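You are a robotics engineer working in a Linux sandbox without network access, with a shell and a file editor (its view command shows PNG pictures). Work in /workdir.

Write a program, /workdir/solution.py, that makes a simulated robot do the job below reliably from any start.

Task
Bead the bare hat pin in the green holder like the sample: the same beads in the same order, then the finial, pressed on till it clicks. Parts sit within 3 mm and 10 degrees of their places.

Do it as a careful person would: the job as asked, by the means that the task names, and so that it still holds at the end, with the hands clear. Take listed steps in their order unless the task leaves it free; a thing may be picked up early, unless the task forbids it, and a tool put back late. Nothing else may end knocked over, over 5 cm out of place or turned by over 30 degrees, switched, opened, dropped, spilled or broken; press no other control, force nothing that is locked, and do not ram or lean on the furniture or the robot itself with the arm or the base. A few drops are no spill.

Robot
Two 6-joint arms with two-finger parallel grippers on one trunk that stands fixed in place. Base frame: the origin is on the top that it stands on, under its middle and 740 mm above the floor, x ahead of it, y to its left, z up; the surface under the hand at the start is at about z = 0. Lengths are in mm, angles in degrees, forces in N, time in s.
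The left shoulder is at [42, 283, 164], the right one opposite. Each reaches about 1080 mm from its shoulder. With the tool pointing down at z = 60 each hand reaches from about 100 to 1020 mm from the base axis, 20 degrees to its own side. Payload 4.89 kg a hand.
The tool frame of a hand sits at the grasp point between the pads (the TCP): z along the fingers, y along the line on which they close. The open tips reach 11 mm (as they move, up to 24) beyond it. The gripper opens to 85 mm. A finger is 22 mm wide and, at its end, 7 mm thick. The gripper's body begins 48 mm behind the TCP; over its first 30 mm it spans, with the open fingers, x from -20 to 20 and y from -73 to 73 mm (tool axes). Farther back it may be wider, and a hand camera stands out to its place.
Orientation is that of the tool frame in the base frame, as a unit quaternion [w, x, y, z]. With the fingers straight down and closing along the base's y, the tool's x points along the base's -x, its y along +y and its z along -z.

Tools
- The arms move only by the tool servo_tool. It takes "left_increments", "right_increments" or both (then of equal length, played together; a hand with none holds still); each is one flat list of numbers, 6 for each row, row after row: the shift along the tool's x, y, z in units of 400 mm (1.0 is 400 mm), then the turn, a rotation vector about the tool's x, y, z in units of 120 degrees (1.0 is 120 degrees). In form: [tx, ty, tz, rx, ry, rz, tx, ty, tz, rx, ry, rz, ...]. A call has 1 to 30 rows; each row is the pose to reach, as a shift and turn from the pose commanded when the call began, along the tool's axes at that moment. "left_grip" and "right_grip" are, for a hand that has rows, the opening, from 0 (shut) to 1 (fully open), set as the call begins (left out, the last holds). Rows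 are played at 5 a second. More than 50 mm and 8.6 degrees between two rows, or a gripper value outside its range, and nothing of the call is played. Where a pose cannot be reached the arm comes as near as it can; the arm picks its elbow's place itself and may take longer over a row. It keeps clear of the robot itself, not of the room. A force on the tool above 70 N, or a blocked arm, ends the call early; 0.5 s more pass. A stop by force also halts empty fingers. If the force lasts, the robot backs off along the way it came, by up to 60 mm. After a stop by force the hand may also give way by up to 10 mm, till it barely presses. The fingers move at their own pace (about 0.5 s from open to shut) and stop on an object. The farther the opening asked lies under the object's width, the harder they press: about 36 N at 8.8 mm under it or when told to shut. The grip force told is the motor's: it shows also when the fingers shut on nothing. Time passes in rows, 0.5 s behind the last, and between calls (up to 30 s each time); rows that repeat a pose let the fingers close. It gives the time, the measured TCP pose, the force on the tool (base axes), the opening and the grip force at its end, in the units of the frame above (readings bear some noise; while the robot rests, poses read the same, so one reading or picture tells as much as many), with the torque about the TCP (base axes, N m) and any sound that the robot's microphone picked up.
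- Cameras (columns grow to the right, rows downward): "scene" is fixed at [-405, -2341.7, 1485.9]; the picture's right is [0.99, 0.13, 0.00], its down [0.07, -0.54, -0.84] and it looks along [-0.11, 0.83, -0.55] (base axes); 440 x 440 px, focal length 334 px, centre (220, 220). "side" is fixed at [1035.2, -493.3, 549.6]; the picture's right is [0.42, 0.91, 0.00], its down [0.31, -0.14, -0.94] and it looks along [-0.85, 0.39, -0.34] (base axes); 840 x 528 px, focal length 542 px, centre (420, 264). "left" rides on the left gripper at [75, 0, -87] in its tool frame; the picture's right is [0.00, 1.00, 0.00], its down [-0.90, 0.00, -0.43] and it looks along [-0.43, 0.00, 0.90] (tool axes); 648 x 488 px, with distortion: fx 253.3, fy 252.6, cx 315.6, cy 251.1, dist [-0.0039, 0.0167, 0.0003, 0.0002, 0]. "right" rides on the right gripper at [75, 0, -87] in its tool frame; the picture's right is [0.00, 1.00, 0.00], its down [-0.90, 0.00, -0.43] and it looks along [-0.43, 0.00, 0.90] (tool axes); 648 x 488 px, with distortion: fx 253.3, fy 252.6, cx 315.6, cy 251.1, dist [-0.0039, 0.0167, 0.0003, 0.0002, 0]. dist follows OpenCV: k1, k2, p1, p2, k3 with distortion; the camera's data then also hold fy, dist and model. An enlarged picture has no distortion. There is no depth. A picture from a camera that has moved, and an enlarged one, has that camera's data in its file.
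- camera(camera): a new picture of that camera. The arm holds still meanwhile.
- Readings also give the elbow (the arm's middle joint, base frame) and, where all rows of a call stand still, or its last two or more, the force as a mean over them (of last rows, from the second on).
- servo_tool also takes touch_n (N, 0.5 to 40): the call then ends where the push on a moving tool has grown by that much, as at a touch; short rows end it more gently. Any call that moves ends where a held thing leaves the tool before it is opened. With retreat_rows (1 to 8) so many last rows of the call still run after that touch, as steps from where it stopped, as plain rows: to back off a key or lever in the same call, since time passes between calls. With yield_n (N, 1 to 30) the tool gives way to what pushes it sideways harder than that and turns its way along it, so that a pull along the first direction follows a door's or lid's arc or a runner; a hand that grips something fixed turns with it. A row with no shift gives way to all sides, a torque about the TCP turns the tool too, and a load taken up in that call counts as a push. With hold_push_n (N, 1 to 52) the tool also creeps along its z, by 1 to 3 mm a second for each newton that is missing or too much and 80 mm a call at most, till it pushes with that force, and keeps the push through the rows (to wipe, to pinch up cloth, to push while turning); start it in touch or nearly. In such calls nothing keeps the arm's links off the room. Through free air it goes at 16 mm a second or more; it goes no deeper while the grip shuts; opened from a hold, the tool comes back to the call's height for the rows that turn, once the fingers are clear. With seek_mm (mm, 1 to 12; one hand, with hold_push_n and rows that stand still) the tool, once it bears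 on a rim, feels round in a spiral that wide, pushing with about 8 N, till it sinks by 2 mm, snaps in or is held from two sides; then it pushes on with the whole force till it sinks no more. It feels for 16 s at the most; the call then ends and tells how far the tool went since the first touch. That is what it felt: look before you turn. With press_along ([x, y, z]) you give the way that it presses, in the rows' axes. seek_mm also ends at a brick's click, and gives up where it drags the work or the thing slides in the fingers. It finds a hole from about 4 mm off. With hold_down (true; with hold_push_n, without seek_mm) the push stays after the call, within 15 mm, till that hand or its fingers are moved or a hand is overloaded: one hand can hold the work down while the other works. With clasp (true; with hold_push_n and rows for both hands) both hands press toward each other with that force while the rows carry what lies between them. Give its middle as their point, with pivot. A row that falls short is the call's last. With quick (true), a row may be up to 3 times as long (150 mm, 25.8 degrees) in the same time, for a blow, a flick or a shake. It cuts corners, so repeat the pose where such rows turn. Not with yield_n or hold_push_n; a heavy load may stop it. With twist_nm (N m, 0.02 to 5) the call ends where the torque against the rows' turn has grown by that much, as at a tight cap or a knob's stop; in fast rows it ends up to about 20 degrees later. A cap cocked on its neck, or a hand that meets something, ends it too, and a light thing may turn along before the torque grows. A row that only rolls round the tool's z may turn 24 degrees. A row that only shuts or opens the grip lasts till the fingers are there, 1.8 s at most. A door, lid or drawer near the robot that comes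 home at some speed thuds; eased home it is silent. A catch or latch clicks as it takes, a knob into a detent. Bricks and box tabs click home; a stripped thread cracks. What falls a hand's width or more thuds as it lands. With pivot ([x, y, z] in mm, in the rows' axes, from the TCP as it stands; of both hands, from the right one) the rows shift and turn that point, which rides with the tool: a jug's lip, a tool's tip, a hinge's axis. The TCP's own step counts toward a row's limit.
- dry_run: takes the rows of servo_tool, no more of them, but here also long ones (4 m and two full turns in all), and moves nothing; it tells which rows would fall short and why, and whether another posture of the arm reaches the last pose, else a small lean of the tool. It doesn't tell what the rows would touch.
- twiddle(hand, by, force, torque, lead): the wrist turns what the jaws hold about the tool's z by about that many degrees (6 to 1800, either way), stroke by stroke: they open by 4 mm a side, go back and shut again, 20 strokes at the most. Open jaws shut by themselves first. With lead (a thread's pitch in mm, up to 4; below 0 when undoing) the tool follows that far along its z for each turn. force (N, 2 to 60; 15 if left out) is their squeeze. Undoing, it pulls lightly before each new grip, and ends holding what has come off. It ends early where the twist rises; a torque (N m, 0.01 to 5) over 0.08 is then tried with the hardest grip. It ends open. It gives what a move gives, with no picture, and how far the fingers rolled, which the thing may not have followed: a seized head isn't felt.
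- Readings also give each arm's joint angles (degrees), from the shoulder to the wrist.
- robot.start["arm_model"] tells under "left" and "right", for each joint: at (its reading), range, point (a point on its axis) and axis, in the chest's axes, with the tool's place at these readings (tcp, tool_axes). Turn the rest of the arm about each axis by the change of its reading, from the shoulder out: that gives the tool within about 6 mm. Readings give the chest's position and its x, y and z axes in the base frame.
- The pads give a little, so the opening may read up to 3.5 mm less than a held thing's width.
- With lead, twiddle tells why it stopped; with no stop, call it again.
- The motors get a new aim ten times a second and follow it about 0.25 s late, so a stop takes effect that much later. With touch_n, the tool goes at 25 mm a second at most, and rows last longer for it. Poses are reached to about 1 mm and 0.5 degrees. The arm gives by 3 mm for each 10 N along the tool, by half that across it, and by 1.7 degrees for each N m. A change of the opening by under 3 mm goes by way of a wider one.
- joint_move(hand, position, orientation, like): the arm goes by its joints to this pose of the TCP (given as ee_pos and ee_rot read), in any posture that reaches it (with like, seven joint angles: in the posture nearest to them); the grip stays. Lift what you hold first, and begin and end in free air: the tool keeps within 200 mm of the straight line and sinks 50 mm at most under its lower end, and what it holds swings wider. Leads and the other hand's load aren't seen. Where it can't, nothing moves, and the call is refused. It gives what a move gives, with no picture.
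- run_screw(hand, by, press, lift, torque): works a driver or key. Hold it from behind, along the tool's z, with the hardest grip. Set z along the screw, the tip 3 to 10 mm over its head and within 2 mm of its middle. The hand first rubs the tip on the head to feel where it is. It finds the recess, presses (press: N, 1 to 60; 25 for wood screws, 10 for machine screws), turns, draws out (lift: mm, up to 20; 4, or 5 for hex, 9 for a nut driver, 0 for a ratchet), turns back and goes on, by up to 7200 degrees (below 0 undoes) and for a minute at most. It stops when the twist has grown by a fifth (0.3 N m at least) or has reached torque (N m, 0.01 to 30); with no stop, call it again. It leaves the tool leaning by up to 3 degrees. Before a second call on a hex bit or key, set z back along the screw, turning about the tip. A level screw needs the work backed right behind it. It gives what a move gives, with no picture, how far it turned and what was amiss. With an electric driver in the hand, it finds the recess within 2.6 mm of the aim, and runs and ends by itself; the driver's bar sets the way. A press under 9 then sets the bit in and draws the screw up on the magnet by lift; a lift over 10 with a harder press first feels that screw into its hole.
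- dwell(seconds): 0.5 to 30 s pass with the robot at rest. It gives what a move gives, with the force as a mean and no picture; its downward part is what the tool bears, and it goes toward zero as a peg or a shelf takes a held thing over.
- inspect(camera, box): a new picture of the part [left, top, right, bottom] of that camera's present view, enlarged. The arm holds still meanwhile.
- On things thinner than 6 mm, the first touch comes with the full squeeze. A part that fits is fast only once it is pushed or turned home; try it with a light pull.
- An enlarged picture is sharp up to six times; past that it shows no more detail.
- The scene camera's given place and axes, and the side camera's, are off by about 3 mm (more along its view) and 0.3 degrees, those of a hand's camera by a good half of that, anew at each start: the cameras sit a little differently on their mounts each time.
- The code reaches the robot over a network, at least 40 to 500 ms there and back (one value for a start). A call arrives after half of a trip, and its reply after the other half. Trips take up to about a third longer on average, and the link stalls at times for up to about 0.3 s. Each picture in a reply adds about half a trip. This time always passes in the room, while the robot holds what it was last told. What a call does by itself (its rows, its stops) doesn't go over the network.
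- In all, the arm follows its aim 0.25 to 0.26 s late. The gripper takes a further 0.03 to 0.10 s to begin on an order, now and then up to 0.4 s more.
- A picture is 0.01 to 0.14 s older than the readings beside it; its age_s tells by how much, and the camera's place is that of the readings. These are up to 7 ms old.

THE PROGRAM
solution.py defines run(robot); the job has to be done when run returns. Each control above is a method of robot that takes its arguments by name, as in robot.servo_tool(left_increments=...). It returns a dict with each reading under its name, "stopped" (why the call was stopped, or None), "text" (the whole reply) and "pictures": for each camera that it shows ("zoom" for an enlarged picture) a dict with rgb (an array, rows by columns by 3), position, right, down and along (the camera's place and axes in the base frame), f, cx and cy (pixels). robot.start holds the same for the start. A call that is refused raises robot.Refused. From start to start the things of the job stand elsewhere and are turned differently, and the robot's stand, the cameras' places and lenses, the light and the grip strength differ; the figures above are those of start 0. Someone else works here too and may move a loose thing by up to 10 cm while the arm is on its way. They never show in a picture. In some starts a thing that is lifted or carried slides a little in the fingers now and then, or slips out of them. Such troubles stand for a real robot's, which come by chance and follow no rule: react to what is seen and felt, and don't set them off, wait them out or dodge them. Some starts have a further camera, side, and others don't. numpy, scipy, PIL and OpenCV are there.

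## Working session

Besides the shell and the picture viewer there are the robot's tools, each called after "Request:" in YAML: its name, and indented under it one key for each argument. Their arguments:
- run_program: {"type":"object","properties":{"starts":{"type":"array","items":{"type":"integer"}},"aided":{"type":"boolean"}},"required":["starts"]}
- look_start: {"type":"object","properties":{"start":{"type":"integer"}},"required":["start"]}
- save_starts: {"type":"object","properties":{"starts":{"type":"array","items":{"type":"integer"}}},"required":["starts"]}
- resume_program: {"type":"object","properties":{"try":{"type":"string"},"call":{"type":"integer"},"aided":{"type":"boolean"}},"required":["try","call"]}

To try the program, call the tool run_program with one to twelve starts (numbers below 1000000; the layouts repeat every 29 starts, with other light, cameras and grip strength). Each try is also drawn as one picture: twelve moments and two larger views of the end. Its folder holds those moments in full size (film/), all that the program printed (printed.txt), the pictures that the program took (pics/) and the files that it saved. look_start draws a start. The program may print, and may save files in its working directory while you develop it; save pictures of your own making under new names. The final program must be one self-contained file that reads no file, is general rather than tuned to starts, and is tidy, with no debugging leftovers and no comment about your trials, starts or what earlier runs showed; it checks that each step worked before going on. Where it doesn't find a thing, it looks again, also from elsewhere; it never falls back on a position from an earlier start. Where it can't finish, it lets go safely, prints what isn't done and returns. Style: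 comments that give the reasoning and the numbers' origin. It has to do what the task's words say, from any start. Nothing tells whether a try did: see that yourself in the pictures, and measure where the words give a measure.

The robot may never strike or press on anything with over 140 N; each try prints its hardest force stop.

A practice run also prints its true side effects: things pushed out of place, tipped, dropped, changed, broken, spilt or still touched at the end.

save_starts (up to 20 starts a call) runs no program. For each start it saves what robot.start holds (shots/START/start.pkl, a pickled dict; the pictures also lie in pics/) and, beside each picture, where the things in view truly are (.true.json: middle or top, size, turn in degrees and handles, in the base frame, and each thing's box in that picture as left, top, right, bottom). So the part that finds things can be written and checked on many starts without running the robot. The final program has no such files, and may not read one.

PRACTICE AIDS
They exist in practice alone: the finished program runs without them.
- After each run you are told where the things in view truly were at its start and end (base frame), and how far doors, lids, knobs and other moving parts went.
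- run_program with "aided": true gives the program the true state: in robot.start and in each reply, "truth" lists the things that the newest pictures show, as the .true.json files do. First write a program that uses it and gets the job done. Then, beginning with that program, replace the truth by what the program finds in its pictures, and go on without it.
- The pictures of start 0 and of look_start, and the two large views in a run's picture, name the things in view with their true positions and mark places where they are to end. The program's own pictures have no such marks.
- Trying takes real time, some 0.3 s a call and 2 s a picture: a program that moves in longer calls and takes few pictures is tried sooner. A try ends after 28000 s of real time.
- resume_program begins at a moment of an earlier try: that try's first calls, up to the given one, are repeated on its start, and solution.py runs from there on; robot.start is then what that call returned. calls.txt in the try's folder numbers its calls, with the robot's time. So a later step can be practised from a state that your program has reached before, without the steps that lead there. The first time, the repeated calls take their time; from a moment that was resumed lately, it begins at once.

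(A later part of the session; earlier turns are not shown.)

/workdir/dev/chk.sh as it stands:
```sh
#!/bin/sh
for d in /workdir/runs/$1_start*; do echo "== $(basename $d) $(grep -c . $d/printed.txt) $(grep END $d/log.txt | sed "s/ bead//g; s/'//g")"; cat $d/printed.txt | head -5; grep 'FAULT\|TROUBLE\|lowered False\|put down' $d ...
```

```bash
cd /workdir; cat dev/p2_vision.py dev/p3_parts.py
```

```text
# ---------------------------------------------------------------------------------------------
# Shapes, and fitting their edges to pictures
# ---------------------------------------------------------------------------------------------

class Shape:
    """Short pieces of the edges of convex solids, each with the normals of its two faces.
    A piece shows as outline where one face looks at the camera, as a crease where both do."""

    def __init__(self, pieces):
        table = np.array(pieces, float)
        self.point, self.along, self.face_a, self.face_b = (table[:, k:k + 3] for k in (0, 3, 6, 9))
        self.crease, self.rim = table[:, 12] > 0, table[:, 12] > 1

    def seen(self, centre, R, view, creases=True):
        """Indices, pixels, unit normals in the picture and lengths (mm) of the pieces in sight."""
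        sight = (view.position - centre) @ R - self.point
        a, b = (sight * self.face_a).sum(1), (sight * self.face_b).sum(1)
        grazing = 0.12 * np.linalg.norm(sight[0])     # faces seen at under 7 degrees show no edge
        k = np.flatnonzero((a * b < 0) | (creases & self.crease & (a > grazing) & (b > grazing)))
        pixels = view.project(centre + self.point[k] @ R.T)
        along = view.project(centre + (self.point[k] + self.along[k]) @ R.T) - pixels
        return k, pixels, unit(along[:, ::-1] * [1, -1]), np.linalg.norm(along, axis=1) / view.scale(centre)


def solid_edges(rings, step):
    """Edge pieces of the convex solid spanned by rings of corners [ring, corner, xyz]."""
    rings = np.asarray(rings, float)
    ahead = np.roll(rings, -1, 1)
    faces = unit(np.cross(ahead[1:] - rings[:-1], rings[1:] - ahead[:-1]))
    cap = np.broadcast_to(UP, (1,) + rings.shape[1:])
    bands = np.concatenate([-cap, faces, cap])
    pieces = []
    for group in ((rings, ahead, bands[:-1], bands[1:]), (rings[:-1], rings[1:], faces, np.roll(faces, 1, 1))):
        for a, b, face_a, face_b in zip(*(g.reshape(-1, 3) for g in group)):
            n = math.ceil(np.linalg.norm(b - a) / step)
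            crease = face_a @ face_b < math.cos(math.radians(25))
            pieces += [[*(a + (b - a) * (k + 0.5) / n), *((b - a) / n), *face_a, *face_b, crease] for k in range(n)]
    return pieces


def turned_edges(profile, sides=24, step=1.5, phase=0.0):
    """A solid of revolution, or a regular prism, from its (radius, height) profile."""
    corners = heading(phase + np.arange(sides) * 360.0 / sides)
    return solid_edges([r * corners + z * UP for r, z in profile], step)


def box_edges(size, centre, step):
    corners = np.array([(-1, -1, 0), (1, -1, 0), (1, 1, 0), (-1, 1, 0)]) * size / 2 + centre
    return solid_edges([corners - size[2] / 2 * UP, corners + size[2] / 2 * UP], step)


def rim_edges(radius, z):
    """The rim of a hole in the end face at this height."""
    out, face = heading(np.arange(16) * 22.5), np.sign(z) * UP
    return [[*(radius * o + z * UP), *(np.cross(UP, o) * radius * math.pi / 8), *face, *face, 2] for o in out]


def aimed(view, point, radius, scale):
    """The part of a picture about a point, as if taken straight at it with scale pixels per mm."""
    along = unit(point - view.position)
    right = unit(np.cross(view.axes[:, 1], along))
    half = round(radius * scale)
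    patch = View(view.position, np.stack([right, np.cross(along, right), along], 1),
                 scale * np.linalg.norm(point - view.position), half, half)
    grid = np.stack(np.meshgrid(*[np.arange(2 * half + 1)] * 2), -1)
    source = view.project(view.position + patch.ray(grid)).astype(np.float32)
    shrink = view.scale(point) / scale
    rgb = view.rgb.astype(np.float32)
    if shrink > 1.2:
        rgb = cv2.GaussianBlur(rgb, (0, 0), 0.4 * shrink)
    patch.rgb = cv2.remap(rgb, source, None, cv2.INTER_CUBIC, borderMode=cv2.BORDER_REPLICATE).clip(0, 255)
    return patch


def sample_at(image, pixels):
    flat = np.ascontiguousarray(pixels, np.float32).reshape(len(pixels), -1, 2)
    values = cv2.remap(image, flat, None, cv2.INTER_LINEAR, borderMode=cv2.BORDER_REPLICATE)
    return values.reshape(pixels.shape[:-1] + image.shape[2:])


def strength(slope, brightness):
    """0 to 1 for an edge of so many grey levels per pixel: one half at a slope of 2.5 % of the
    brightness. It saturates, so that the finial's faint outline counts beside its highlights."""
    square = (slope / (0.025 * (brightness + 25))) ** 2
    return square / (1 + square)


def edge_maps(rgb, bins=12):
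    """Edge strength for each of the directions that an edge's normal may have."""
    image = cv2.GaussianBlur(rgb.astype(np.float32), (0, 0), 0.9)
    gx, gy = (cv2.Sobel(image, cv2.CV_32F, k, 1 - k, scale=1 / 8) for k in (1, 0))
    xx, xy, yy = (cv2.GaussianBlur((a * b).mean(2), (0, 0), 0.8) for a, b in ((gx, gx), (gx, gy), (gy, gy)))
    brightness = image.mean(2)
    maps = []
    for t in np.arange(bins) * math.pi / bins:
        across = xx * math.cos(t) ** 2 + 2 * xy * math.cos(t) * math.sin(t) + yy * math.sin(t) ** 2
        slope = np.sqrt(np.maximum(across, 0)) - np.sqrt(np.maximum(xx + yy - across, 0))
        maps.append(strength(np.maximum(slope, 0), brightness))
    return np.array(maps, np.float32)


def blurred(maps, pixels):
    """Edge maps that forgive a little in place and in direction."""
    maps = np.array([cv2.GaussianBlur(layer, (0, 0), pixels) for layer in maps])
    return 0.8 * maps + 0.1 * (np.roll(maps, 1, 0) + np.roll(maps, -1, 0))


def normal_bin(normals, bins=12):
    return np.round(np.arctan2(normals[..., 1], normals[..., 0]) * bins / math.pi).astype(int) % bins


def find_edges(view, pixels, normals, reach):
    """Along each normal, the offset (pixels) of the likeliest edge within reach, and its strength."""
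    n = math.ceil(2 * reach) + 2
    steps = np.arange(-n - 2, n + 3) / 2
    beside = normals[:, ::-1] * [1, -1]
    line = pixels[:, None] + steps[:, None] * normals[:, None]
    image = view.rgb.astype(np.float32, copy=False)
    profile = sum(sample_at(image, line + s * beside[:, None]) for s in (-1.5, -0.5, 0.5, 1.5)) / 4
    slope = np.sqrt((ndimage.gaussian_filter1d(profile, 1.4, 1, order=1, mode='nearest') ** 2).mean(2)) * 2
    before, here, after = slope[:, 1:-3], slope[:, 2:-2], slope[:, 3:-1]
    power = strength(here, profile[:, 2:-2].mean(2)) * ((here >= before) & (here > after))
    best = (power * (1 + here / (here.max(1, keepdims=True) + 1e-6))
            * np.exp(-0.5 * (steps[2:-2] / (0.6 * reach)) ** 2)).argmax(1)
    a, b, c, power = (v[np.arange(len(best)), best] for v in (before, here, after, power))
    offset = steps[2:-2][best] + 0.25 * np.clip((a - c) / np.minimum(a - 2 * b + c, -1e-6), -1, 1)
    return offset, power * view.inside(pixels, 3)


def refine(scene, spread, reaches):
    """Move a model onto the edges in the pictures, searching less far (mm) at each round.
    scene(x) lists (shape, centre, R, view); x starts at 0, give or take its spread."""
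    spread = np.asarray(spread, float)
    x = np.zeros(len(spread))
    for reach in reaches:
        now = scene(x)
        nudged = [scene(x + d) for d in np.diag(spread * 1e-3)]
        rows, misses, weights = [], [], []
        for i, (shape, centre, R, view) in enumerate(now):
            k, pixels, normals, lengths = shape.seen(centre, R, view)
            scale = view.scale(centre)
            offset, power = find_edges(view, pixels, normals, max(reach * scale, 1.0))
            moved = [v.project(c + s.point[k] @ M.T) for s, c, M, v in (other[i] for other in nudged)]
            rows.append(((np.array(moved) - pixels) * normals).sum(-1).T * 1e3 / scale)
            misses.append(offset / scale)
            weights.append(power * lengths * np.where(shape.rim[k], 3.0, 1.0))
        J, miss, weight = np.vstack(rows), np.concatenate(misses), np.concatenate(weights)
        step = np.zeros(len(x))
        for width in (1.0, 0.5, 0.35, 0.35):     # stray edges lose their say, round by round
            w = weight / (1 + ((miss - J @ step) / (width * reach)) ** 2) ** 2 / (0.3 + reach) ** 2
            step = np.linalg.solve((J.T * w) @ J + np.eye(len(x)), (J.T * w) @ miss - x / spread)
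        x = x + step * spread
    return x


def edge_support(shape, centre, R, view, reach):
    """For each piece in sight: its index, its length and how well an edge bears it out (0 to 1)."""
    k, pixels, normals, lengths = shape.seen(centre, R, view)
    reach = max(reach * view.scale(centre), 1.0)
    offset, power = find_edges(view, pixels, normals, reach)
    return k, lengths, power * np.exp(-0.5 * (offset / reach) ** 2)


def shift_window(view, guess, radius, span, scale, weigh):
    """A patch about a thing of this radius, at scale pixels per mm, and its weighed edge maps so
    arranged that [bin, row, column] gives all shifts about a pixel, out to span mm."""
    half = math.ceil(scale * span) + 1
    patch = aimed(view, guess, radius + span + 3, scale)
    maps = np.pad(weigh(blurred(edge_maps(patch.rgb), 0.8)), ((0, 0), (half, half), (half, half)), 'edge')
    return patch, np.lib.stride_tricks.sliding_window_view(maps, (2 * half + 1,) * 2, (1, 2))


def shift_search(radius, guess, views, span, scale, weigh):
    """The offsets of all places within span of a guess and, for each view, its shift window and
    the shift that each place makes in it."""
    steps = np.arange(-span, span + 0.1, 1.7 / scale)
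    offsets = np.stack(np.meshgrid(steps, steps, steps), -1).reshape(-1, 3)
    offsets = offsets[np.linalg.norm(offsets, axis=1) <= span]
    windows = []
    for view in views:
        patch, shifts = shift_window(view, guess, radius, span, scale, weigh)
        column, row = np.round(patch.project(guess + offsets) - patch.middle + shifts.shape[-1] // 2).astype(int).T
        windows.append((patch, shifts, row, column))
    return offsets, windows


def shift_sums(shifts, pixels, normals, weights):
    """The weighted sum of the edge maps under a model's pieces, for each shift of the model."""
    column, row = np.round(pixels).astype(int).T
    return np.einsum('i,ijk', weights.astype(np.float32), shifts[normal_bin(normals), row, column])


# ---------------------------------------------------------------------------------------------
# The parts, and their poses in pictures
# ---------------------------------------------------------------------------------------------

def tinted(rgb, colour):
    """1 where a pixel has the colour, else 0. A colour is a list of shades, and each of those
    gives the least and the most of hue (degrees), saturation and value."""
    flat = np.asarray(rgb, np.float32).reshape(1, -1, 3) / 255
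    h, s, v = np.moveaxis(cv2.cvtColor(flat, cv2.COLOR_RGB2HSV).reshape(np.shape(rgb)), -1, 0)
    return np.any([((h - h0) % 360 <= h1 - h0) & (s >= s0) & (s <= s1) & (v >= v0) & (v <= v1)
                   for (h0, h1), (s0, s1), (v0, v1) in colour], 0).astype(np.float32)


class Kind:
    """A kind of part: its colour and its (radius, height) profile, with the hole along z.
    On a part with flats, x is the normal of one of them."""

    def __init__(self, name, colour, profile, flats=0):
        self.name, self.colour, self.flats = name, colour, flats
        self.bead = profile[0][1] == 0           # a bead's ends are alike: only its upper half is given
        if self.bead:
            profile = [(r, -z) for r, z in profile[:0:-1]] + profile[1 if flats else 0:]
        self.profile = np.array(profile, float)
        r, z = self.profile.T
        sides = flats or 24
        self.height, self.radius = np.ptp(z), np.hypot(r, z).max()
        self.width = 2 * r.max() * (math.cos(math.pi / flats) if flats else 1)
        self.waist = 0.0 if self.bead else z[r.argmax()]
        self.corners = np.vstack([a * heading((np.arange(sides) + 0.5) * 360 / sides) + b * UP for a, b in profile])
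        self.planes = np.unique(ConvexHull(self.corners).equations.round(3), axis=0)
        rims = rim_edges(2.2, z[0]) + rim_edges(2.2, z[-1]) if self.bead else rim_edges(1.8, z[0])
        self.shape = Shape(turned_edges(profile, sides, 1.5 if flats else 2.5, 180 / sides) + rims)
        self.rough_attitudes = self.attitudes(45.0)

    def attitudes(self, step):
        """The ways that it can lie, about step degrees apart, upright first."""
        axes = [UP] + [heading(azimuth, tilt) for tilt in np.arange(step, 91 if self.bead else 121, step)
                       for azimuth in np.arange(0, 359, step / math.sin(math.radians(tilt)))]
        period = 360 / self.flats if self.flats else 1.0
        spins = np.linspace(0, period, math.ceil(period / min(step, 22.5)), endpoint=False)
        return np.concatenate([upright_to(axis) @ turn(UP, spins) for axis in axes])


# Profiles and colours were measured in close pictures of the parts; the ranges leave about 10
# degrees of hue to spare. The bench's wood has the hue of gold and orange, but is paler; gold
# that mirrors a lamp is pale too, but yellower. The finial mirrors whatever it stands on.
ANY_HUE, LIT = (0, 360), (0.08, 1)
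WHEEL = [(9.0, 0), (9.0, 3.55), (7.3, 5)]
BARREL = [(8.45, 0), (8.2, 3.5), (7.35, 7), (5.85, 10)]
ROUND = [(10.05, 0), (9.7, 2.8), (8.65, 5.3), (6.85, 7.4), (4.85, 9)]
CUBE = [(11.3, 0), (11.3, 6.9), (10.0, 8)]
FACETED = [(11.0, 0), (11.0, 4), (6.75, 7)]
BEADS = [Kind('gold wheel bead', [((22, 56), (0.64, 1), LIT), ((42, 80), (0.15, 1), (0.5, 1))], WHEEL, 12),
         Kind('teal barrel bead', [((162, 195), (0.52, 1), LIT)], BARREL),
         Kind('white round bead', [(ANY_HUE, (0, 0.3), (0.3, 1))], ROUND),
         Kind('pink cube bead', [((302, 347), (0.3, 0.9), LIT)], CUBE, 4),
         Kind('purple faceted bead', [((250, 290), (0.45, 1), LIT)], FACETED, 6),
         Kind('red round bead', [((348, 367), (0.55, 1), LIT)], ROUND),
         Kind('orange barrel bead', [((15, 42), (0.66, 1), (0.42, 1))], BARREL),
         Kind('blue cube bead', [((210, 236), (0.55, 1), LIT)], CUBE, 4)]
FINIAL = Kind('finial', [(ANY_HUE, (0, 0.66), (0, 1))],
              [(6, -13), (8.3, -10.2), (8.5, -5), (8.0, 0), (5.9, 5), (3.35, 9.5), (1.1, 13)])


class Part:
    """A part at a pose. Till it has been measured from close by, it counts as a ball."""

    def __init__(self, kind, centre, R, measured=False):
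        self.kind, self.centre, self.R, self.measured, self.score = kind, centre, R, measured, 1.0
        self.low, self.high = centre - kind.radius - 1, centre + kind.radius + 1

    def repeats(self, other):
        return other.kind is self.kind and np.linalg.norm(other.centre - self.centre) < 11

    def distance(self, points):
        ball = np.linalg.norm(points - self.centre, axis=-1) - self.kind.radius
        if not self.measured:
            return ball - 1
        planes = self.kind.planes
        return np.maximum(ball, ((points - self.centre) @ self.R @ planes[:, :3].T + planes[:, 3]).max(-1))

    def edge_shares(self, view, reach):
        """How much of its edges the picture bears out (0 to 1), how much of its hole's rim (0 if
        that is hidden or seen edge on), and the length of edge (mm) that speaks for the pose."""
        k, lengths, support = edge_support(self.kind.shape, self.centre, self.R, view, reach)
        rim = self.kind.shape.rim[k]
        return (lengths @ support / lengths.sum(), support[rim].mean() if lengths[rim].sum() > 10 else 0.0,
                (lengths * (1 + rim)) @ (support - 0.25))

    def colour_share(self, view):
        """How much of its middle has the colour of its kind."""
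        return colour_share(self.kind, view, self.centre, 5.0)


def colour_share(kind, view, point, radius):
    across = upright_to(unit(view.position - point))
    spots = np.vstack([radius * r * heading(np.arange(0, 360, 20)) for r in (0.4, 0.7, 1.0)]) @ across.T
    return tinted(sample_at(view.rgb, view.project(point + spots)), kind.colour).mean()


def try_poses(kind, guess, attitudes, views, span):
    """Each attitude at its best place within span of the guess, best first. Each piece of edge
    pays 0.25 to begin with, so that a pose gains nothing by merely having more edges."""
    offsets, windows = shift_search(kind.radius, guess, views, span, 2.5, lambda maps: maps - 0.25)
    tried = []
    for R in attitudes:
        scores = -0.05 * np.linalg.norm(offsets, axis=1)     # of equals, the nearest
        for patch, shifts, row, column in windows:
            k, pixels, normals, lengths = kind.shape.seen(guess, R, patch)
            scores = scores + shift_sums(shifts, pixels, normals, lengths * (1 + kind.shape.rim[k]))[row, column]
        scores[guess[2] + offsets[:, 2] + (kind.corners @ R[2]).min() < -2.5] = -999     # sunk in the table
        tried.append((scores.max(), Part(kind, guess + offsets[scores.argmax()], R)))
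    return [part for _, part in sorted(tried, key=lambda t: -t[0])]


def locate(kind, guess, views, span=8.0):
    """The part within span of the guess that fits close pictures from several sides best, with
    its shares of edges, rim and colour. The best upright pose and the best others are refined."""
    tried = try_poses(kind, guess, kind.attitudes(15.0), views, span)
    starts = [next(part for part in tried if part.R[2, 2] > 0.999)]
    for part in tried:
        if len(starts) < 5 and all(angle(part.R[:, 2], other.R[:, 2]) > 20 for other in starts):
            starts.append(part)
    patches, fits = [aimed(view, guess, kind.radius + span + 4, 6.0) for view in views], []
    for start in starts:
        def seen_by(x):     # from one posture to the next, the camera's told place is good to 0.3 mm
            return [patch.remounted(np.r_[shift, 0]) for patch, shift in zip(patches, x[6:].reshape(-1, 2))]

        x = refine(lambda x: [(kind.shape, *moved_pose(start.centre, start.R, x), patch) for patch in seen_by(x)],
                   [2, 2, 2, 10, 10, 10] + [0.3, 0.3] * len(views), (1.3, 1.0, 0.7, 0.5, 0.35))
        part = Part(kind, *moved_pose(start.centre, start.R, x), measured=True)
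        edges, rims, lengths = np.transpose([part.edge_shares(patch, 0.3) for patch in seen_by(x)])
        fits.append((lengths.sum(), part, edges.mean(), rims.max()))
    _, part, edges, rim = max(fits, key=lambda fit: fit[0])
    return part, edges, rim, np.mean([part.colour_share(patch) for patch in patches])


def in_fingers(expected, closing, view):
    """The held part as one picture shows it, and its share of edges. It can have slid between
    the pads and rolled about the line on which they close; its size tells how far off it is."""
    kind = expected.kind
    spins = np.arange(0, 30, 10.0) if kind.flats > 6 else np.zeros(1)      # the pads square up bigger flats
    attitudes = np.concatenate([turn(closing, roll) @ expected.R @ turn(UP, spins)
                                for roll in (0, -10, 10, -20, 20, -30, 30, -45, 45, -60, 60)])
    patch, fits = aimed(view, expected.centre, kind.radius + 13, 10.0), []
    axes = np.stack([np.cross(closing, expected.R[:, 2]), closing, expected.R[:, 2]], 1)
    for start in [expected] + try_poses(kind, expected.centre, attitudes, [view], 9.0)[:2]:
        def pose(x):
            return moved_pose(start.centre, start.R, np.r_[axes @ x[:3], axes @ x[3:]])

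        x = refine(lambda x: [(kind.shape, *pose(x), patch)], (3, 1, 3, 2, 10, 8), (1.3, 1.0, 0.7, 0.5, 0.3, 0.2))
        part = Part(kind, *pose(x), measured=True)
        edges, _, length = part.edge_shares(patch, 0.2)
        fits.append((length, part, edges))
    return max(fits, key=lambda fit: fit[0])[1:]


def bead_on_pin(view, base):
    """The kind of bead that rests on this point of an upright pin (or None), and its score."""
    toward, scores = unit((view.position - base) * [1, 1, 0]), []
    for kind in BEADS:
        centre = base + kind.height / 2 * UP
        flank = [centre + 0.47 * kind.width * toward + z * kind.height * UP for z in (-0.15, 0.15)]
        colour = np.mean([colour_share(kind, view, point, 2.5) for point in flank])
        edges = 0.0
        if colour > 0.3 and base[2] + kind.height < FINIAL_SEAT + 2:
            spins = turn(UP, np.arange(0, 360 / (kind.flats or 360), 7.5))
            edges = try_poses(kind, centre, spins, [view], 2.5)[0].edge_shares(view, 0.6)[0]
        scores.append(colour * edges)
    note('   on pin', base[2], np.round(scores, 2))  #DBG
    return (BEADS[np.argmax(scores)], max(scores)) if max(scores) > 0.2 else (None, 0.0)


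def beads_on_pin(view, place):
    """The beads on a pin that stands near this place, from the bottom up, and their mean score.
    Seen from above, a pin that stands nearer seems to sit lower, and its gilt stopper then passes
    for a bead. So read it at several distances, and keep what fits best."""
    readings = []
    for nearer in (0, -3, 3, -6, 6):
        xy = place[:2] + nearer * unit(view.position[:2] - place[:2])
        beads, scores, z = [], [], STOPPER
        while (found := bead_on_pin(view, np.r_[xy, z]))[0]:
            beads.append(found[0])
            scores.append(found[1])
            z += found[0].height
        readings.append((sum(scores), beads))
    total, beads = max(readings, key=lambda reading: reading[0])
    return beads, total / max(len(beads), 1)


def finial_at(view, centre):
    """Whether the finial stands upright within 4 mm of this place: it then shows 0.8 of its edges."""
    share = try_poses(FINIAL, centre, [np.eye(3)], [view], 4.0)[0].edge_shares(view, 0.6)[0]
    note('   finial on pin', round(share, 2))  #DBG
    return share > 0.58


# Heights on a pin in its stand, measured in pictures: the stopper's top, on which the beads
# rest, the tip, and the lower end of a finial that has snapped on.
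STOPPER, TIP, FINIAL_SEAT = 89.5, 187.0, 179.0
# The last 7 mm of the 3 mm pin. Its cone ends in a flat 1.2 mm wide.
PIN_END = Shape([piece for piece in turned_edges([(1.48, -7), (1.48, -2.3), (0.6, 0)], 16, 0.8) if piece[2] > -6.99])


def find_tip(view, guess, span):
    """Where a picture shows the pin's tip (at the guess's distance), and its share of edges."""
    patch, shifts = shift_window(view, guess, 6.0, span, 6.0, np.sqrt)
    _, pixels, normals, lengths = PIN_END.seen(guess, np.eye(3), patch)
    # The shaft's sides fit anywhere along it. The flat end catches the light, and so settles that.
    grey = np.log(patch.rgb.mean(2) + 20)
    glint = (cv2.GaussianBlur(grey, (0, 0), 2.2) - cv2.GaussianBlur(grey, (0, 0), 6.0)).clip(-0.15, 0.15)
    rim = (len(glint) - shifts.shape[-1]) // 2
    scores = np.float32(shift_sums(shifts, pixels, normals, lengths / lengths.sum()) + glint[rim:-rim, rim:-rim])
    peaks = np.argwhere(scores == cv2.dilate(scores, np.ones((7, 7))))
    fits = []
    for row, column in sorted(peaks, key=lambda peak: -scores[tuple(peak)])[:12]:     # lettering scores too
        start = view.position + patch.ray((column + rim, row + rim)) * np.linalg.norm(guess - view.position)
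        close = aimed(view, start, 10, 10.0)
        across = close.axes[:, :2]
        x = refine(lambda x: [(PIN_END, start + across @ x, np.eye(3), close)], (1, 1), (0.4, 0.3, 0.2))
        tip = start + across @ x
        _, lengths, support = edge_support(PIN_END, tip, np.eye(3), close, 0.25)
        share = lengths @ support / lengths.sum()
        fits.append((share + sample_at(glint, patch.project(tip)[None])[0], tip, share))
    return max(fits, key=lambda fit: fit[0])[1:]


def fit_sights(sights, tip):
    """The camera's mount error and the tip's shift that explain (view, pixel) sightings of the
    tip, and how many of those agree within 0.6 mm. The ones that fit worst are left out."""
    spread = np.array([2, 2, 2, 0.2, 0.2, 0.2, 4, 4, 1.0])

    def misses(x, some):
        return np.array([(view.remounted(x[:6]).project(tip + x[6:]) - pixel) / view.scale(tip)
                         for view, pixel in some]).reshape(-1, 2)

    def fit(some):
        return least_squares(lambda x: np.r_[misses(x, some).ravel() / 0.25, x / spread], np.zeros(9)), some

    best, sights = fit(sights)
    while sights and np.linalg.norm(misses(best.x, sights), axis=1).max() > 0.6:
        best, sights = min((fit(sights[:k] + sights[k + 1:]) for k in range(len(sights))), key=lambda f: f[0].cost)
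    note('calibrated', best.x, np.linalg.norm(misses(best.x, sights), axis=1))  #DBG
    return best.x, len(sights)
```

```bash
cd /workdir; cat dev/p4_room.py dev/p5_grasp.py
```

```text
# ---------------------------------------------------------------------------------------------
# The bench: what stands on it, and finding that in pictures from above
# ---------------------------------------------------------------------------------------------

# The workplace is the bench between and ahead of the arms. What lies beyond it is not looked at
# and is kept clear of: trays beside the arms, tall displays farther out and ahead.
WORKPLACE = Box((290, -15, 0), 0, (720, 900, 100))
BEYOND = ([Box((150, y, 22), 0, (700, 800, 45)) for y in (-868, 868)]
          + [Box((700, y, 165), 0, (700, 800, 330)) for y in (-900, 900)] + [Box((1040, 0, 165), 0, (600, 1200, 330))])
PITCH = 2.0
GRID = np.stack(np.meshgrid(np.arange(-80, 700, PITCH), np.arange(-500, 460, PITCH), [0.0], indexing='ij'), -1)[:, :, 0]

# The holder's green plate, a grey bead board and the sample's wooden foot: size, colour, and the
# least score for find_slabs, which is half of what such a thing gets in poor light.
PLATE = ((90, 60, 8), [((110, 205), (0.09, 0.7), LIT)], 0.21)
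BOARD = ((170, 120, 10), [(ANY_HUE, (0, 0.2), (0.25, 1))], 0.32)
FOOT = ((110, 60, 40), [((31, 58), (0.16, 0.68), (0.3, 1))], 0.12)
CARD = ((80, 3, 190), (0, 24, 115))     # behind the sample: its size, and its middle from the foot's


def fit_slab(slab, views):
    """A box on the table, moved and turned onto its edges in the pictures."""
    shape = Shape(box_edges(2 * slab.half, np.zeros(3), 4.0))
    near = [view for view in views if view.inside(view.project(slab.centre), -30)]
    x = refine(lambda x: [(shape, slab.centre + [x[0], x[1], 0], turn(UP, slab.yaw + x[2]), view) for view in near],
               (4, 4, 3), (6, 4, 3, 2)) if near else np.zeros(3)
    return Box(slab.centre + [x[0], x[1], 0], slab.yaw + x[2], 2 * slab.half)


def find_slabs(views, size, colour, least):
    """The boxes of this size and colour that stand on the table, the surest first. Laid on the
    plane of their tops, all pictures agree about their rims."""
    edges, inside, seen = 0, 0, 0.2
    for view in views:
        pixels = view.project(GRID + size[2] * UP)
        flat = sample_at(cv2.GaussianBlur(view.rgb, (0, 0), 1), pixels)
        here = view.inside(pixels, 4).astype(np.float32)
        edges, inside, seen = edges + edge_maps(flat) ** 2 * here, inside + tinted(flat, colour) * here, seen + here
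    edges, inside = blurred(edges / seen, 1.0), inside / seen
    reach = math.ceil(math.hypot(*size[:2]) / 2 / PITCH) + 1
    about = PITCH * np.stack(np.mgrid[-reach:reach + 1, -reach:reach + 1], -1)
    yaws, scores = np.arange(0.0, 180, 4), []
    for yaw in yaws:
        axes = turn(UP, yaw)[:2, :2]
        beyond = np.abs(about @ axes) - np.divide(size[:2], 2)
        layers = [(edges[normal_bin(axes[::-1, k])], (np.abs(beyond[..., k]) <= PITCH / 2) & (beyond[..., 1 - k] < 0))
                  for k in (0, 1)] + [(inside, beyond.max(-1) < 0)]
        ends, sides, filled = (np.maximum(cv2.filter2D(layer, -1, (mask / mask.sum()).astype(np.float32)), 0)
                               for layer, mask in layers)
        scores.append(np.sqrt(ends * sides) * filled)
    best, best_yaw, found = np.max(scores, 0), yaws[np.argmax(scores, 0)], []
    while best.max() > least:
        k = np.unravel_index(best.argmax(), best.shape)
        found.append(fit_slab(Box(GRID[k] + size[2] / 2 * UP, best_yaw[k], size), views))
        note('   slab', size, found[-1].centre, round(found[-1].yaw), round(best[k], 2))  #DBG
        best[found[-1].distance(GRID) < size[1] / 2 - 10] = 0
    return [slab for slab in found if WORKPLACE.distance(slab.centre * [1, 1, 0]) < 0]


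def with_card(foot, view):
    """The sample's foot as a picture of it and its card shows it, turned so that its y points
    back to the card. None if there is no card: a wooden tray's corner looks much like the foot."""
    shapes = [Shape(box_edges(np.array(size), np.array(at), 4.0)) for size, at in ((FOOT[0], (0, 0, 0)), CARD)]
    fits = []
    # The card hides one long rim of the foot, so that the first guess may be 10 mm off.
    for yaw, dx, dy in itertools.product((foot.yaw, foot.yaw + 180), (0, -9, 9), (0, -9, 9)):
        def pose(x):
            return foot.centre + foot.R @ [dx + x[0], dy + x[1], 0], turn(UP, yaw + x[2])

        x = refine(lambda x: [(shape, *pose(x), view) for shape in shapes], (5, 5, 3), (8, 6, 4, 3, 2))
        shares = [lengths @ support / lengths.sum()
                  for _, lengths, support in (edge_support(shape, *pose(x), view, 1.5) for shape in shapes)]
        fits.append((shares, Box(pose(x)[0], yaw + x[2], FOOT[0])))
    shares, foot = max(fits, key=lambda fit: sum(fit[0]))
    note('   card', foot.centre, round(foot.yaw), np.round(shares, 2))  #DBG
    return foot if shares[1] > 0.62 else None       # the card shows 0.8 of its edges, other things up to 0.5


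class Room:
    """What is known of the bench."""

    def __init__(self, arms):
        self.bases = [arm.foot for arm in arms]
        self.plate = self.foot = self.tip = None
        self.boards, self.parts, self.stack = [], [], []

    def on_pin(self, z):
        return np.r_[self.tip[:2], z + self.tip[2] - TIP]

    def stack_top(self):
        return STOPPER + sum(kind.height for kind in self.stack)

    def pin(self):
        """The holder's post, and the pin with what is on it."""
        tops = STOPPER + np.cumsum([kind.height for kind in self.stack])
        return ([Drum(self.tip, 10, 81), Drum(self.tip, 7, STOPPER), Drum(self.tip, 1.5, self.tip[2])]
                + [Drum(self.tip, kind.profile[:, 0].max(), self.on_pin(z)[2] + (0 if kind.bead else 2))
                   for kind, z in zip(self.stack, tops)])

    def sample(self):
        """Its foot, its pin and its card, the last with 2 mm to spare."""
        foot, (size, at) = self.foot, CARD
        return [foot, Drum(foot.centre, 12, 206), Box(foot.centre + foot.R @ at, foot.yaw, np.add(size, 4))]

    def tall(self):
        return MAST + self.bases + self.pin() + self.sample()

    def bolts(self, height=15):
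        return [Drum(self.plate.centre + self.plate.R @ [x, 0, 0], 7.5, height) for x in (-32, 32)]

    def solids(self):
        if self.tip is None:        # nothing on the workplace is higher than the sample's card
            return MAST + BEYOND + [Box((450, 0, 120), 0, (560, 440, 240)), Box((550, 0, 120), 0, (460, 1000, 240))]
        solids = MAST + BEYOND + self.pin() + self.sample() + [self.plate] + self.bolts()
        for board in self.boards:   # five pegs stand on it; allow for them either way round
            pegs = itertools.product((-56, -28, 0, 28, 56), (-30, 30), [0])
            solids += [board] + [Drum(board.centre + board.R @ peg, 2, 17) for peg in pegs]
        return solids + self.parts

    def ground(self, point):
        """The height of what a part at this place rests on."""
        return max([0.0] + [slab.high[2] for slab in [self.plate] + self.boards
                            if slab.distance(np.r_[point[:2], 1]) < 0])

    def part_at(self, point):
        return next((part for part in self.parts if np.linalg.norm(part.centre - point) < 15), None)

    def clear(self, point):
        """Forget the part at this point, and guesses that lie too near it to be parts of their own."""
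        self.parts = [part for part in self.parts
                      if np.linalg.norm(part.centre - point) >= (9 if part.measured else 15)]

    def put(self, part):
        """Note a part, in place of what was taken to be there."""
        self.clear(part.centre)
        self.parts.append(part)


def ring_fit(kind, guess, views, taken):
    """The part near the guess whose outline is most nearly closed in pictures from afar, and how
    closed: the geometric mean of its edges, by which a board's sharp corner loses to a faint ring."""
    offsets, windows = shift_search(kind.radius, guess, views, 8.0, 1.5, lambda maps: np.log(maps + 0.02))
    best, barred = (-np.inf, None), -99.0 * (clearance((guess + offsets)[:, None], 0, taken) <= 3)
    for R in kind.rough_attitudes:
        scores = barred
        for patch, shifts, row, column in windows:
            _, pixels, normals, lengths = kind.shape.seen(guess, R, patch, creases=False)
            scores = scores + shift_sums(shifts, pixels, normals, lengths / lengths.sum())[row, column] / len(views)
        scores[guess[2] + offsets[:, 2] + (kind.corners @ R[2]).min() < -2.5] = -99     # sunk in the table
        if scores.max() > best[0]:
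            best = (scores.max(), Part(kind, guess + offsets[scores.argmax()], R))
    return math.exp(best[0]), best[1]


def spot(kind, views, room, taken):
    """Likely places of such parts in pictures from afar, as (score, part), best first."""
    guesses = []
    for view in views:
        if view.blobs is None:      # where edges of all directions gather, unlike along grain or a rim
            view.blobs = np.exp(np.log(blurred(edge_maps(view.rgb), 6.0) + 0.01).mean(0))
        chance = view.blobs * cv2.GaussianBlur(tinted(view.rgb, kind.colour), (0, 0), 4) ** 2
        for row, column in np.argwhere((chance == cv2.dilate(chance, np.ones((13, 13)))) & (chance > 0.015)):
            point = view.at_height((column, row), 19.0)       # the ray meets a part on a board first
            point = point if room.ground(point) else view.at_height((column, row), 9.0)
            if WORKPLACE.distance(point) < 0:
                guesses.append((chance[row, column], point, view))
    tall = room.tall()
    taken = tall + room.bolts(40) + taken
    found, tried = [], []
    for _, point, view in sorted(guesses, key=lambda guess: -guess[0]):
        if len(tried) == (80 if kind is FINIAL else 20):
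            break
        if any(np.linalg.norm(point - other) < 7 for other in tried) or clearance(point[None, None], 0, taken)[0] < 2:
            continue
        free = in_sight([v.position for v in views], point, tall)
        near = [v for v, ok in zip(views, free) if ok and (v is view or v.inside(v.project(point), 16))]
        if view in near:
            tried.append(point)
            # A bead's colour vouches for it even right beside something; the finial has none.
            score, part = ring_fit(kind, point, near[:4], taken if kind.bead else [])
            if clearance(part.centre[None, None], 0, taken)[0] > 3:
                found.append((score * np.mean([part.colour_share(v) for v in near]), part))
    found.sort(key=lambda f: -f[0])
    return [f for k, f in enumerate(found) if all(np.linalg.norm(f[1].centre - g[1].centre) > 12 for g in found[:k])]


# ---------------------------------------------------------------------------------------------
# Choosing how to hold a part, and how to bring it over the pin
# ---------------------------------------------------------------------------------------------

APPROACH = 45.0     # the hand comes in straight over this much, along its fingers
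LIFT = 8.0          # and first lifts a part by this much: a peg is 6 mm long

Grasp = collections.namedtuple('Grasp', 'cost p R opening width')


class Load:
    """A part in the fingers: its middle (with a covariance) and its attitude in the tool frame."""

    def __init__(self, kind, middle, attitude, grasp):
        self.kind, self.middle, self.attitude, self.grasp = kind, middle, attitude, grasp
        self.doubt = np.diag([0.3, 0.2, 0.3]) ** 2

    def correct(self, rows, miss, spreads):
        step, self.doubt = weigh_in(self.doubt, rows, miss, spreads)
        self.middle = self.middle + step

    def hole(self):
        """The way along its hole that is to point up on the pin; a bead can go on either way."""
        axis = self.attitude[:, 2]
        return -axis if self.kind.bead and axis @ [0.5, 0, -0.87] < 0 else axis


def grasp_options(part, to_thread):
    """Poses of the hand about a part, as arrays in the order of Grasp's fields. To be threaded,
    it must be held across its hole."""
    kind, axis = part.kind, part.R[:, 2]
    sides = []      # the line on which the fingers close, the part's width there, and a cost
    if kind.flats:
        sides += [(y, kind.width, 0) for y in turn(axis, np.arange(0.0, 360, 360 / kind.flats)) @ part.R[:, 0]]
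    if kind.flats in (0, 12):       # twelve flats are nearly round
        level = part.R[:, 0] if axis[2] > 0.99 else unit(np.cross(UP, axis))
        sides += [(y, kind.width, 0.8 if kind.flats else 0) for y in turn(axis, np.arange(0.0, 360, 15)) @ level]
    if kind.bead and not to_thread:
        sides += [(axis, kind.height, 0), (-axis, kind.height, 0)]
    sides = [side for side in sides if abs(side[0][2]) < 0.65]
    if not sides:
        return None
    # The pads are 22 wide. A leaning hand, or one beside something, grips near their corner.
    k, lean, off_middle, depth, spare = (grid.ravel() for grid in np.meshgrid(
        range(len(sides)), (0.0, -15, 15, -30, 30, -42, 42, -52, 52, -62, 62),
        (0.0, -3, 3, -5.5, 5.5, -7.5, 7.5, -8.7, 8.7), (2.0, 2.8, 3.7, 4.7, 5.7, 6.7, 7.7), (10.0, 4.0)))
    y, width, cost = (np.array(column)[k] for column in zip(*sides))
    R = Rotation.from_rotvec(np.radians(lean)[:, None] * y)
    z = R.apply(unit(y[:, 2:] * y - UP))
    R = np.stack([np.cross(y, z), y, z], -1)
    reach = np.array([fingertip(side[1]) for side in sides])[k] - depth
    p = part.centre + kind.waist * axis - off_middle[:, None] * R[..., 0] - reach[:, None] * z
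    inset = np.minimum(depth, 11 - np.abs(off_middle))
    cost = (cost + 0.12 * np.maximum(7 - inset, 0) ** 1.5 + 0.02 * np.abs(off_middle) + 0.008 * np.abs(lean)
            + 2 * np.abs(y[:, 2]) + 0.7 * (spare < 5))
    if not kind.flats:      # a round part touches each pad at one point, which must be well on it
        cost[inset < 2.7] = np.inf
    if to_thread and not kind.bead:     # a pad's corner beyond its foot would meet the top bead
        corner = kind.waist - off_middle * (R[..., 0] @ axis) - 11 * np.abs(R[..., 0] @ axis) + depth * (z @ axis)
        cost[corner < 1 - kind.height / 2] = np.inf
    if to_thread:
        # Over the pin, the hand leans by the angle between the hole and its fingers. The camera
        # should then be on top, where it looks along the hole rather than across it.
        over = np.degrees(np.arctan2(R[..., 0] @ axis, -z @ axis))
        over = (over + 60) % 180 - 60 if kind.bead else over
        cost = np.where((over > -46) & (over < 96), cost + 0.005 * np.abs(over - 10) + 0.02 * np.maximum(-over, 0), np.inf)
    return cost, p, R, width + spare, width


def plan_grasps(arm, part, solids, to_thread):
    """Grasps in which the arm touches nothing else on its way in and out, best first."""
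    options = grasp_options(part, to_thread)
    if options is None:
        return
    cost, p, R, opening, width = options
    floor = max(part.centre[2] + (part.kind.corners @ part.R[2]).min(), 0.0)
    close = [solid for solid in solids if solid.distance(part.centre) < 70]
    beside = [solid for solid in close if solid.high[2] > floor + 2]
    # The fingertips alone rule out most. They keep 1 mm from all things, and more where they can.
    for wide, shut in set(zip(opening, width)):
        balls = np.vstack([hand_balls(w)[hand_balls(w)[:, 2] > 8] for w in (wide, shut)])
        k = np.flatnonzero((opening == wide) & (width == shut) & np.isfinite(cost))
        low = (p[k, 2:] + R[k, 2] @ balls[:, :3].T - balls[:, 3]).min(1) < floor + 1.0
        cost[k[low]], k = np.inf, k[~low]
        centres = p[k, None] + balls[:, :3] @ R[k].transpose(0, 2, 1)
        gap = clearance(centres, balls[:, 3], beside, 6.0)
        cost[k] = np.where(gap < 1.0, np.inf, cost[k] + 0.03 * (6 - gap) ** 2)
    q = arm.chain.inverse(p, R)
    cost += 0.002 * np.nan_to_num(np.abs(q - arm.q).max(1), nan=np.inf, posinf=np.inf)
    order = np.argsort(cost)[:np.isfinite(cost).sum()]
    # Per heading of the hand a few will do, as the rest of the arm cares little for the others.
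    tries = collections.Counter()
    way = [(0, 0), (5, 0), (12, 0), (25, 0), (APPROACH, 0), (0, LIFT), (20, LIFT), (APPROACH, LIFT)]
    for k in order:
        tries[R[k].tobytes()] += 1
        if tries[R[k].tobytes()] > 4:
            continue
        places = [p[k] - back * R[k][:, 2] + up * UP for back, up in way]
        if arm.pose_gaps(places, R[k], opening[k], solids).min() > 0.7:
            yield Grasp(cost[k], p[k], R[k], opening[k], width[k])


def plan_threading(arm, room, load, solids, yaws=np.arange(-180.0, 180, 15)):
    """Orientations of the tool that set its load's hole upright over the pin, best first, each
    with the lowest height to which it can bring the load's middle."""
    kind, middle = load.kind, load.middle
    level = upright_to(TOOL_DOWN @ load.hole()).T @ TOOL_DOWN
    seat = (room.stack_top() + 1.0 if kind.bead else FINIAL_SEAT - 0.5) + kind.height / 2
    heights = np.r_[np.arange(TIP + kind.height / 2 + 24, seat, -4.0), seat]
    plans = []
    for R in turn(UP, yaws) @ level:
        places = [room.on_pin(z) - R @ middle for z in heights]
        shut, opened = (arm.pose_gaps(places, R, kind.width + spare, solids) for spare in (0, 10))
        reached = np.cumprod((shut > 0.3) & (opened > 1.5)).astype(bool)
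        lowest = heights[reached][-1] if reached.any() else np.inf
        # A bead that is 10 mm down the pin slides the rest of the way by itself.
        if lowest <= (max(seat, TIP - 10 + kind.height / 2) if kind.bead else seat):
            q = arm.chain.inverse(places[0], R)[0]
            room_above = arm.pose_gaps(places[0] + 20 * UP, R, kind.width + 10, solids)[0]
            plans.append((0.03 * (lowest - seat) + 0.1 * max(25 - room_above, 0) + 0.004 * np.abs(q - arm.q).max()
                          + 0.01 * max(abs(q[5]) - 130, 0), R, lowest))
    return [plan[1:] for plan in sorted(plans, key=lambda plan: plan[0])]


def standoff(arm, room, load, R, solids):
    """The nearest place of the tool over the pin from which the camera sees its tip beside the
    held part, between or ahead of the fingers."""
    kind, middle, ahead = load.kind, load.middle, unit(np.cross(R[:, 1], UP))
    steps = sorted(itertools.product((10, 16, 22, 28, 35), (0, -8, 8, -16, 16, -24, 24)), key=lambda s: s[0] + abs(s[1]))
    for up, aside in steps:
        centre = room.tip + (kind.height / 2 + up) * UP + aside * ahead
        p = centre - R @ middle
        eye = arm.camera_at(p, R).position
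        hidden = np.linalg.norm(np.cross(centre - eye, unit(room.tip - eye))) < kind.radius + 3
        if not hidden and arm.pose_gaps(p, R, kind.width, solids)[0] > 5:
            return p
    return None
```

```bash
cd /workdir; dev/chk.sh 023
```

```text
== 023_start116 1 [157 200s] END [gold wheel, teal barrel, white round, pink cube, purple faceted]
Not done: no gold wheel bead was found. On the pin: gold wheel bead, teal barrel bead, white round bead, pink cube bead, purple faceted bead.
[0 1s] FAULT plan {5: 1, 2: 0} loose finial False
[25 51s] TROUBLE the right arm did not reach its pose (it fell short)
[41 71s] FAULT drop on the way white round bead [313.9  64.2 267.1]
[41 71s] TROUBLE the white round bead slipped out of the fingers
[65 106s] FAULT drop at the pin gold wheel bead [ 301.5 -104.   231.2]
[65 106s] TROUBLE the gold wheel bead slipped out of the fingers
== 023_start117 0 [66 109s] END [gold wheel, teal barrel, white round, pink cube, purple faceted, gold wheel, finial]
[0 1s] FAULT plan {2: 0, 0: 1} loose finial True
[22 54s] FAULT drop at the pin gold wheel bead [256.5 -59.7 223.1]
[22 54s] TROUBLE the gold wheel bead slipped out of the fingers
[31 64s] FAULT drop on the way white round bead [194.5 -47.4 240.4]
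[31 64s] TROUBLE the white round bead slipped out of the fingers
[64 109s] FAULT finial let go False
[64 109s]    lowered False [ 0.2  -0.87 30.39] of 8.5 [-0.3 -0.2  0.4] 7.8
[64 109s] TROUBLE the finial slipped out of the fingers
== 023_start118 0 [76 111s] END [gold wheel, teal barrel, white round, pink cube, purple faceted, gold wheel, finial]
[0 1s] FAULT plan {4: 0, 2: 0} loose finial True
[34 60s] FAULT drop on the way white round bead [ 329.5 -140.6  219.3]
[34 60s] TROUBLE the white round bead slipped out of the fingers
[53 84s] FAULT drop on the way purple faceted bead [234.4 -70.5 242.3]
[53 84s] TROUBLE the purple faceted bead slipped out of the fingers
[74 111s] FAULT finial let go False
[74 111s]    lowered False [-0.38 -0.31 29.79] of 8.5 [-0.6  0.6  0.2] 8.5
[74 111s] TROUBLE the finial slipped out of the fingers
== 023_start120 0 [104 158s] END [gold wheel, teal barrel, white round, pink cube, purple faceted, gold wheel, finial]
[0 1s] FAULT plan {6: 1, 2: 0} loose finial False
[32 66s] FAULT drop on the way white round bead [414.3  42.8 242.8]
[32 66s] TROUBLE the white round bead slipped out of the fingers
[45 79s]    lowered False [0.35 0.26 1.32] of 66.5 [0.3 0.3 0.2] 19.0
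[46 80s]    lowered False [-0.37  0.32  0.89] of 66.5 [ 0.1 -0.3  1.3] 19.0
[47 82s]    lowered False [ 0.25 -0.1   0.23] of 66.5 [-0.3  1.   1.2] 19.0
[48 83s]    lowered False [ 0.05 -0.32  0.05] of 66.5 [0.4 1.2 0.8] 19.0
[49 85s]    lowered False [-0.26  0.22  0.64] of 66.5 [0.  0.6 1.1] 19.0
[50 86s]    lowered False [ 0.59 -0.21  0.09] of 66.5 [ 0.2 -0.3  1.1] 19.0
[51 87s]    lowered False [ 1.15 -0.3  -0.08] of 66.5 [ 0.6  0.6 -0.1] 19.0
[52 89s]    lowered False [0.03 0.12 0.02] of 66.5 [ 1.2 -0.3 -0.1] 19.0
[53 90s]    lowered False [ 0.8  -0.54  0.25] of 66.5 [-1.1 -0.6  0. ] 19.0
== 023_start121 0 [75 112s] END [gold wheel, teal barrel, white round, pink cube, purple faceted, gold wheel, finial]
[0 1s] FAULT plan {5: 1, 1: 1} loose finial True
[28 58s] FAULT drop at the pin teal barrel bead [357.7 -62.4 223.4]
[28 58s] TROUBLE the teal barrel bead slipped out of the fingers
[57 94s] FAULT drop at the pin gold wheel bead [349.3 -66.8 222.2]
[57 94s] TROUBLE the gold wheel bead slipped out of the fingers
[73 111s] FAULT finial let go False
[73 111s]    lowered False [ 0.17  0.53 30.94] of 8.5 [0.2 0.3 0.4] 8.0
[73 111s] TROUBLE the finial slipped out of the fingers
== 023_start122 0 [74 125s] END [gold wheel, teal barrel, white round, pink cube, purple faceted, gold wheel, finial]
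[0 2s] FAULT plan {6: 0, 3: 1} loose finial False
[37 78s] FAULT drop at the pin pink cube bead [247.  -40.9 224.3]
[37 78s] TROUBLE the pink cube bead slipped out of the fingers
[61 108s] FAULT drop on the way finial [320.2  24.6 248.5]
[61 108s] TROUBLE the finial slipped out of the fingers
== 023_start123 0 [140 210s] END [gold wheel, teal barrel, white round, pink cube, purple faceted, gold wheel, finial]
[0 1s] FAULT plan {1: 1, 4: 0} loose finial True
[27 56s] FAULT drop at the pin teal barrel bead [357.  -10.2 223.4]
[27 56s] TROUBLE the teal barrel bead slipped out of the fingers
[52 86s] FAULT drop on the way purple faceted bead [390.7  64.6 239.5]
[52 86s] TROUBLE the purple faceted bead slipped out of the fingers
[138 209s] FAULT finial let go False
[138 209s]    lowered False [-0.63 -0.24 31.05] of 8.5 [-0.4 -0.3  1. ] 7.3
[138 209s] TROUBLE the finial slipped out of the fingers
== 023_start126 1 [140 158s] END [gold wheel]
Not done: no teal barrel bead was found. On the pin: gold wheel bead.
[0 1s] FAULT plan {1: 0, 0: 1} loose finial False
[22 54s] FAULT drop at the pin gold wheel bead [ 308.6 -104.2  223.3]
[22 54s] TROUBLE the gold wheel bead slipped out of the fingers
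[29 60s]    put down [ 420.   -100.      8.68] [ 0.22 -0.12 -1.27]
[33 65s] FAULT drop on the way teal barrel bead [ 272.8 -141.7  271. ]
[33 65s] TROUBLE the teal barrel bead slipped out of the fingers
[85 101s] TROUBLE the left arm did not reach its pose (stopped in row 12 (left hand): the arm was blocked (forearm on something ou
== 023_start128 0 [91 133s] END [gold wheel, teal barrel, white round, pink cube, purple faceted, gold wheel, finial]
[0 1s] FAULT plan {3: 1, 5: 1} loose finial False
[38 74s] FAULT drop at the pin pink cube bead [334.  -53.9 224.4]
[38 74s] TROUBLE the pink cube bead slipped out of the fingers
[65 106s] FAULT drop at the pin gold wheel bead [346.3 -55.  221.9]
[65 106s] TROUBLE the gold wheel bead slipped out of the fingers
== 023_start129 1 [84 164s] END [gold wheel, teal barrel]
Not done: the white round bead is not on the pin after ten tries (neither hand can get at the white round bead). On the pin: gold wheel bead, teal barrel bead.
[0 2s] FAULT plan {2: 1, 0: 0} loose finial False
[22 53s] FAULT drop on the way gold wheel bead [336.  128.3 261.2]
[22 53s] TROUBLE the gold wheel bead slipped out of the fingers
[35 68s] FAULT drop at the pin white round bead [249.6  -2.3 221.2]
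[35 68s] TROUBLE the white round bead slipped out of the fingers
[43 79s] TROUBLE neither hand can get at the white round bead
[48 90s] TROUBLE neither hand can get at the white round bead
[53 100s] TROUBLE neither hand can get at the white round bead
[58 110s] TROUBLE neither hand can get at the white round bead
[63 121s] TROUBLE neither hand can get at the white round bead
[68 131s] TROUBLE neither hand can get at the white round bead
[73 142s] TROUBLE neither hand can get at the white round bead
== 023_start131 1 [135 164s] END [gold wheel, teal barrel]
Not done: no white round bead was found. On the pin: gold wheel bead, teal barrel bead.
[0 2s] FAULT plan {5: 1, 0: 0} loose finial True
[22 55s] FAULT drop on the way gold wheel bead [154.3  -2.9 240.2]
[22 55s] TROUBLE the gold wheel bead slipped out of the fingers
== 023_start134 0 [76 127s] END [gold wheel, teal barrel, white round, pink cube, purple faceted, gold wheel, finial]
[0 2s] FAULT plan {5: 0, 3: 0} loose finial True
[37 76s] FAULT drop on the way pink cube bead [  82.8 -105.8  244.2]
[37 76s] TROUBLE the pink cube bead slipped out of the fingers
[56 103s] FAULT drop on the way gold wheel bead [ 273.9 -258.5  242.6]
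[56 103s] TROUBLE the gold wheel bead slipped out of the fingers
[74 127s] FAULT finial let go False
[74 127s]    lowered False [-0.74 -0.28 28.81] of 8.5 [-0.7  0.1  0.1] 7.7
[74 127s] TROUBLE the finial slipped out of the fingers
```

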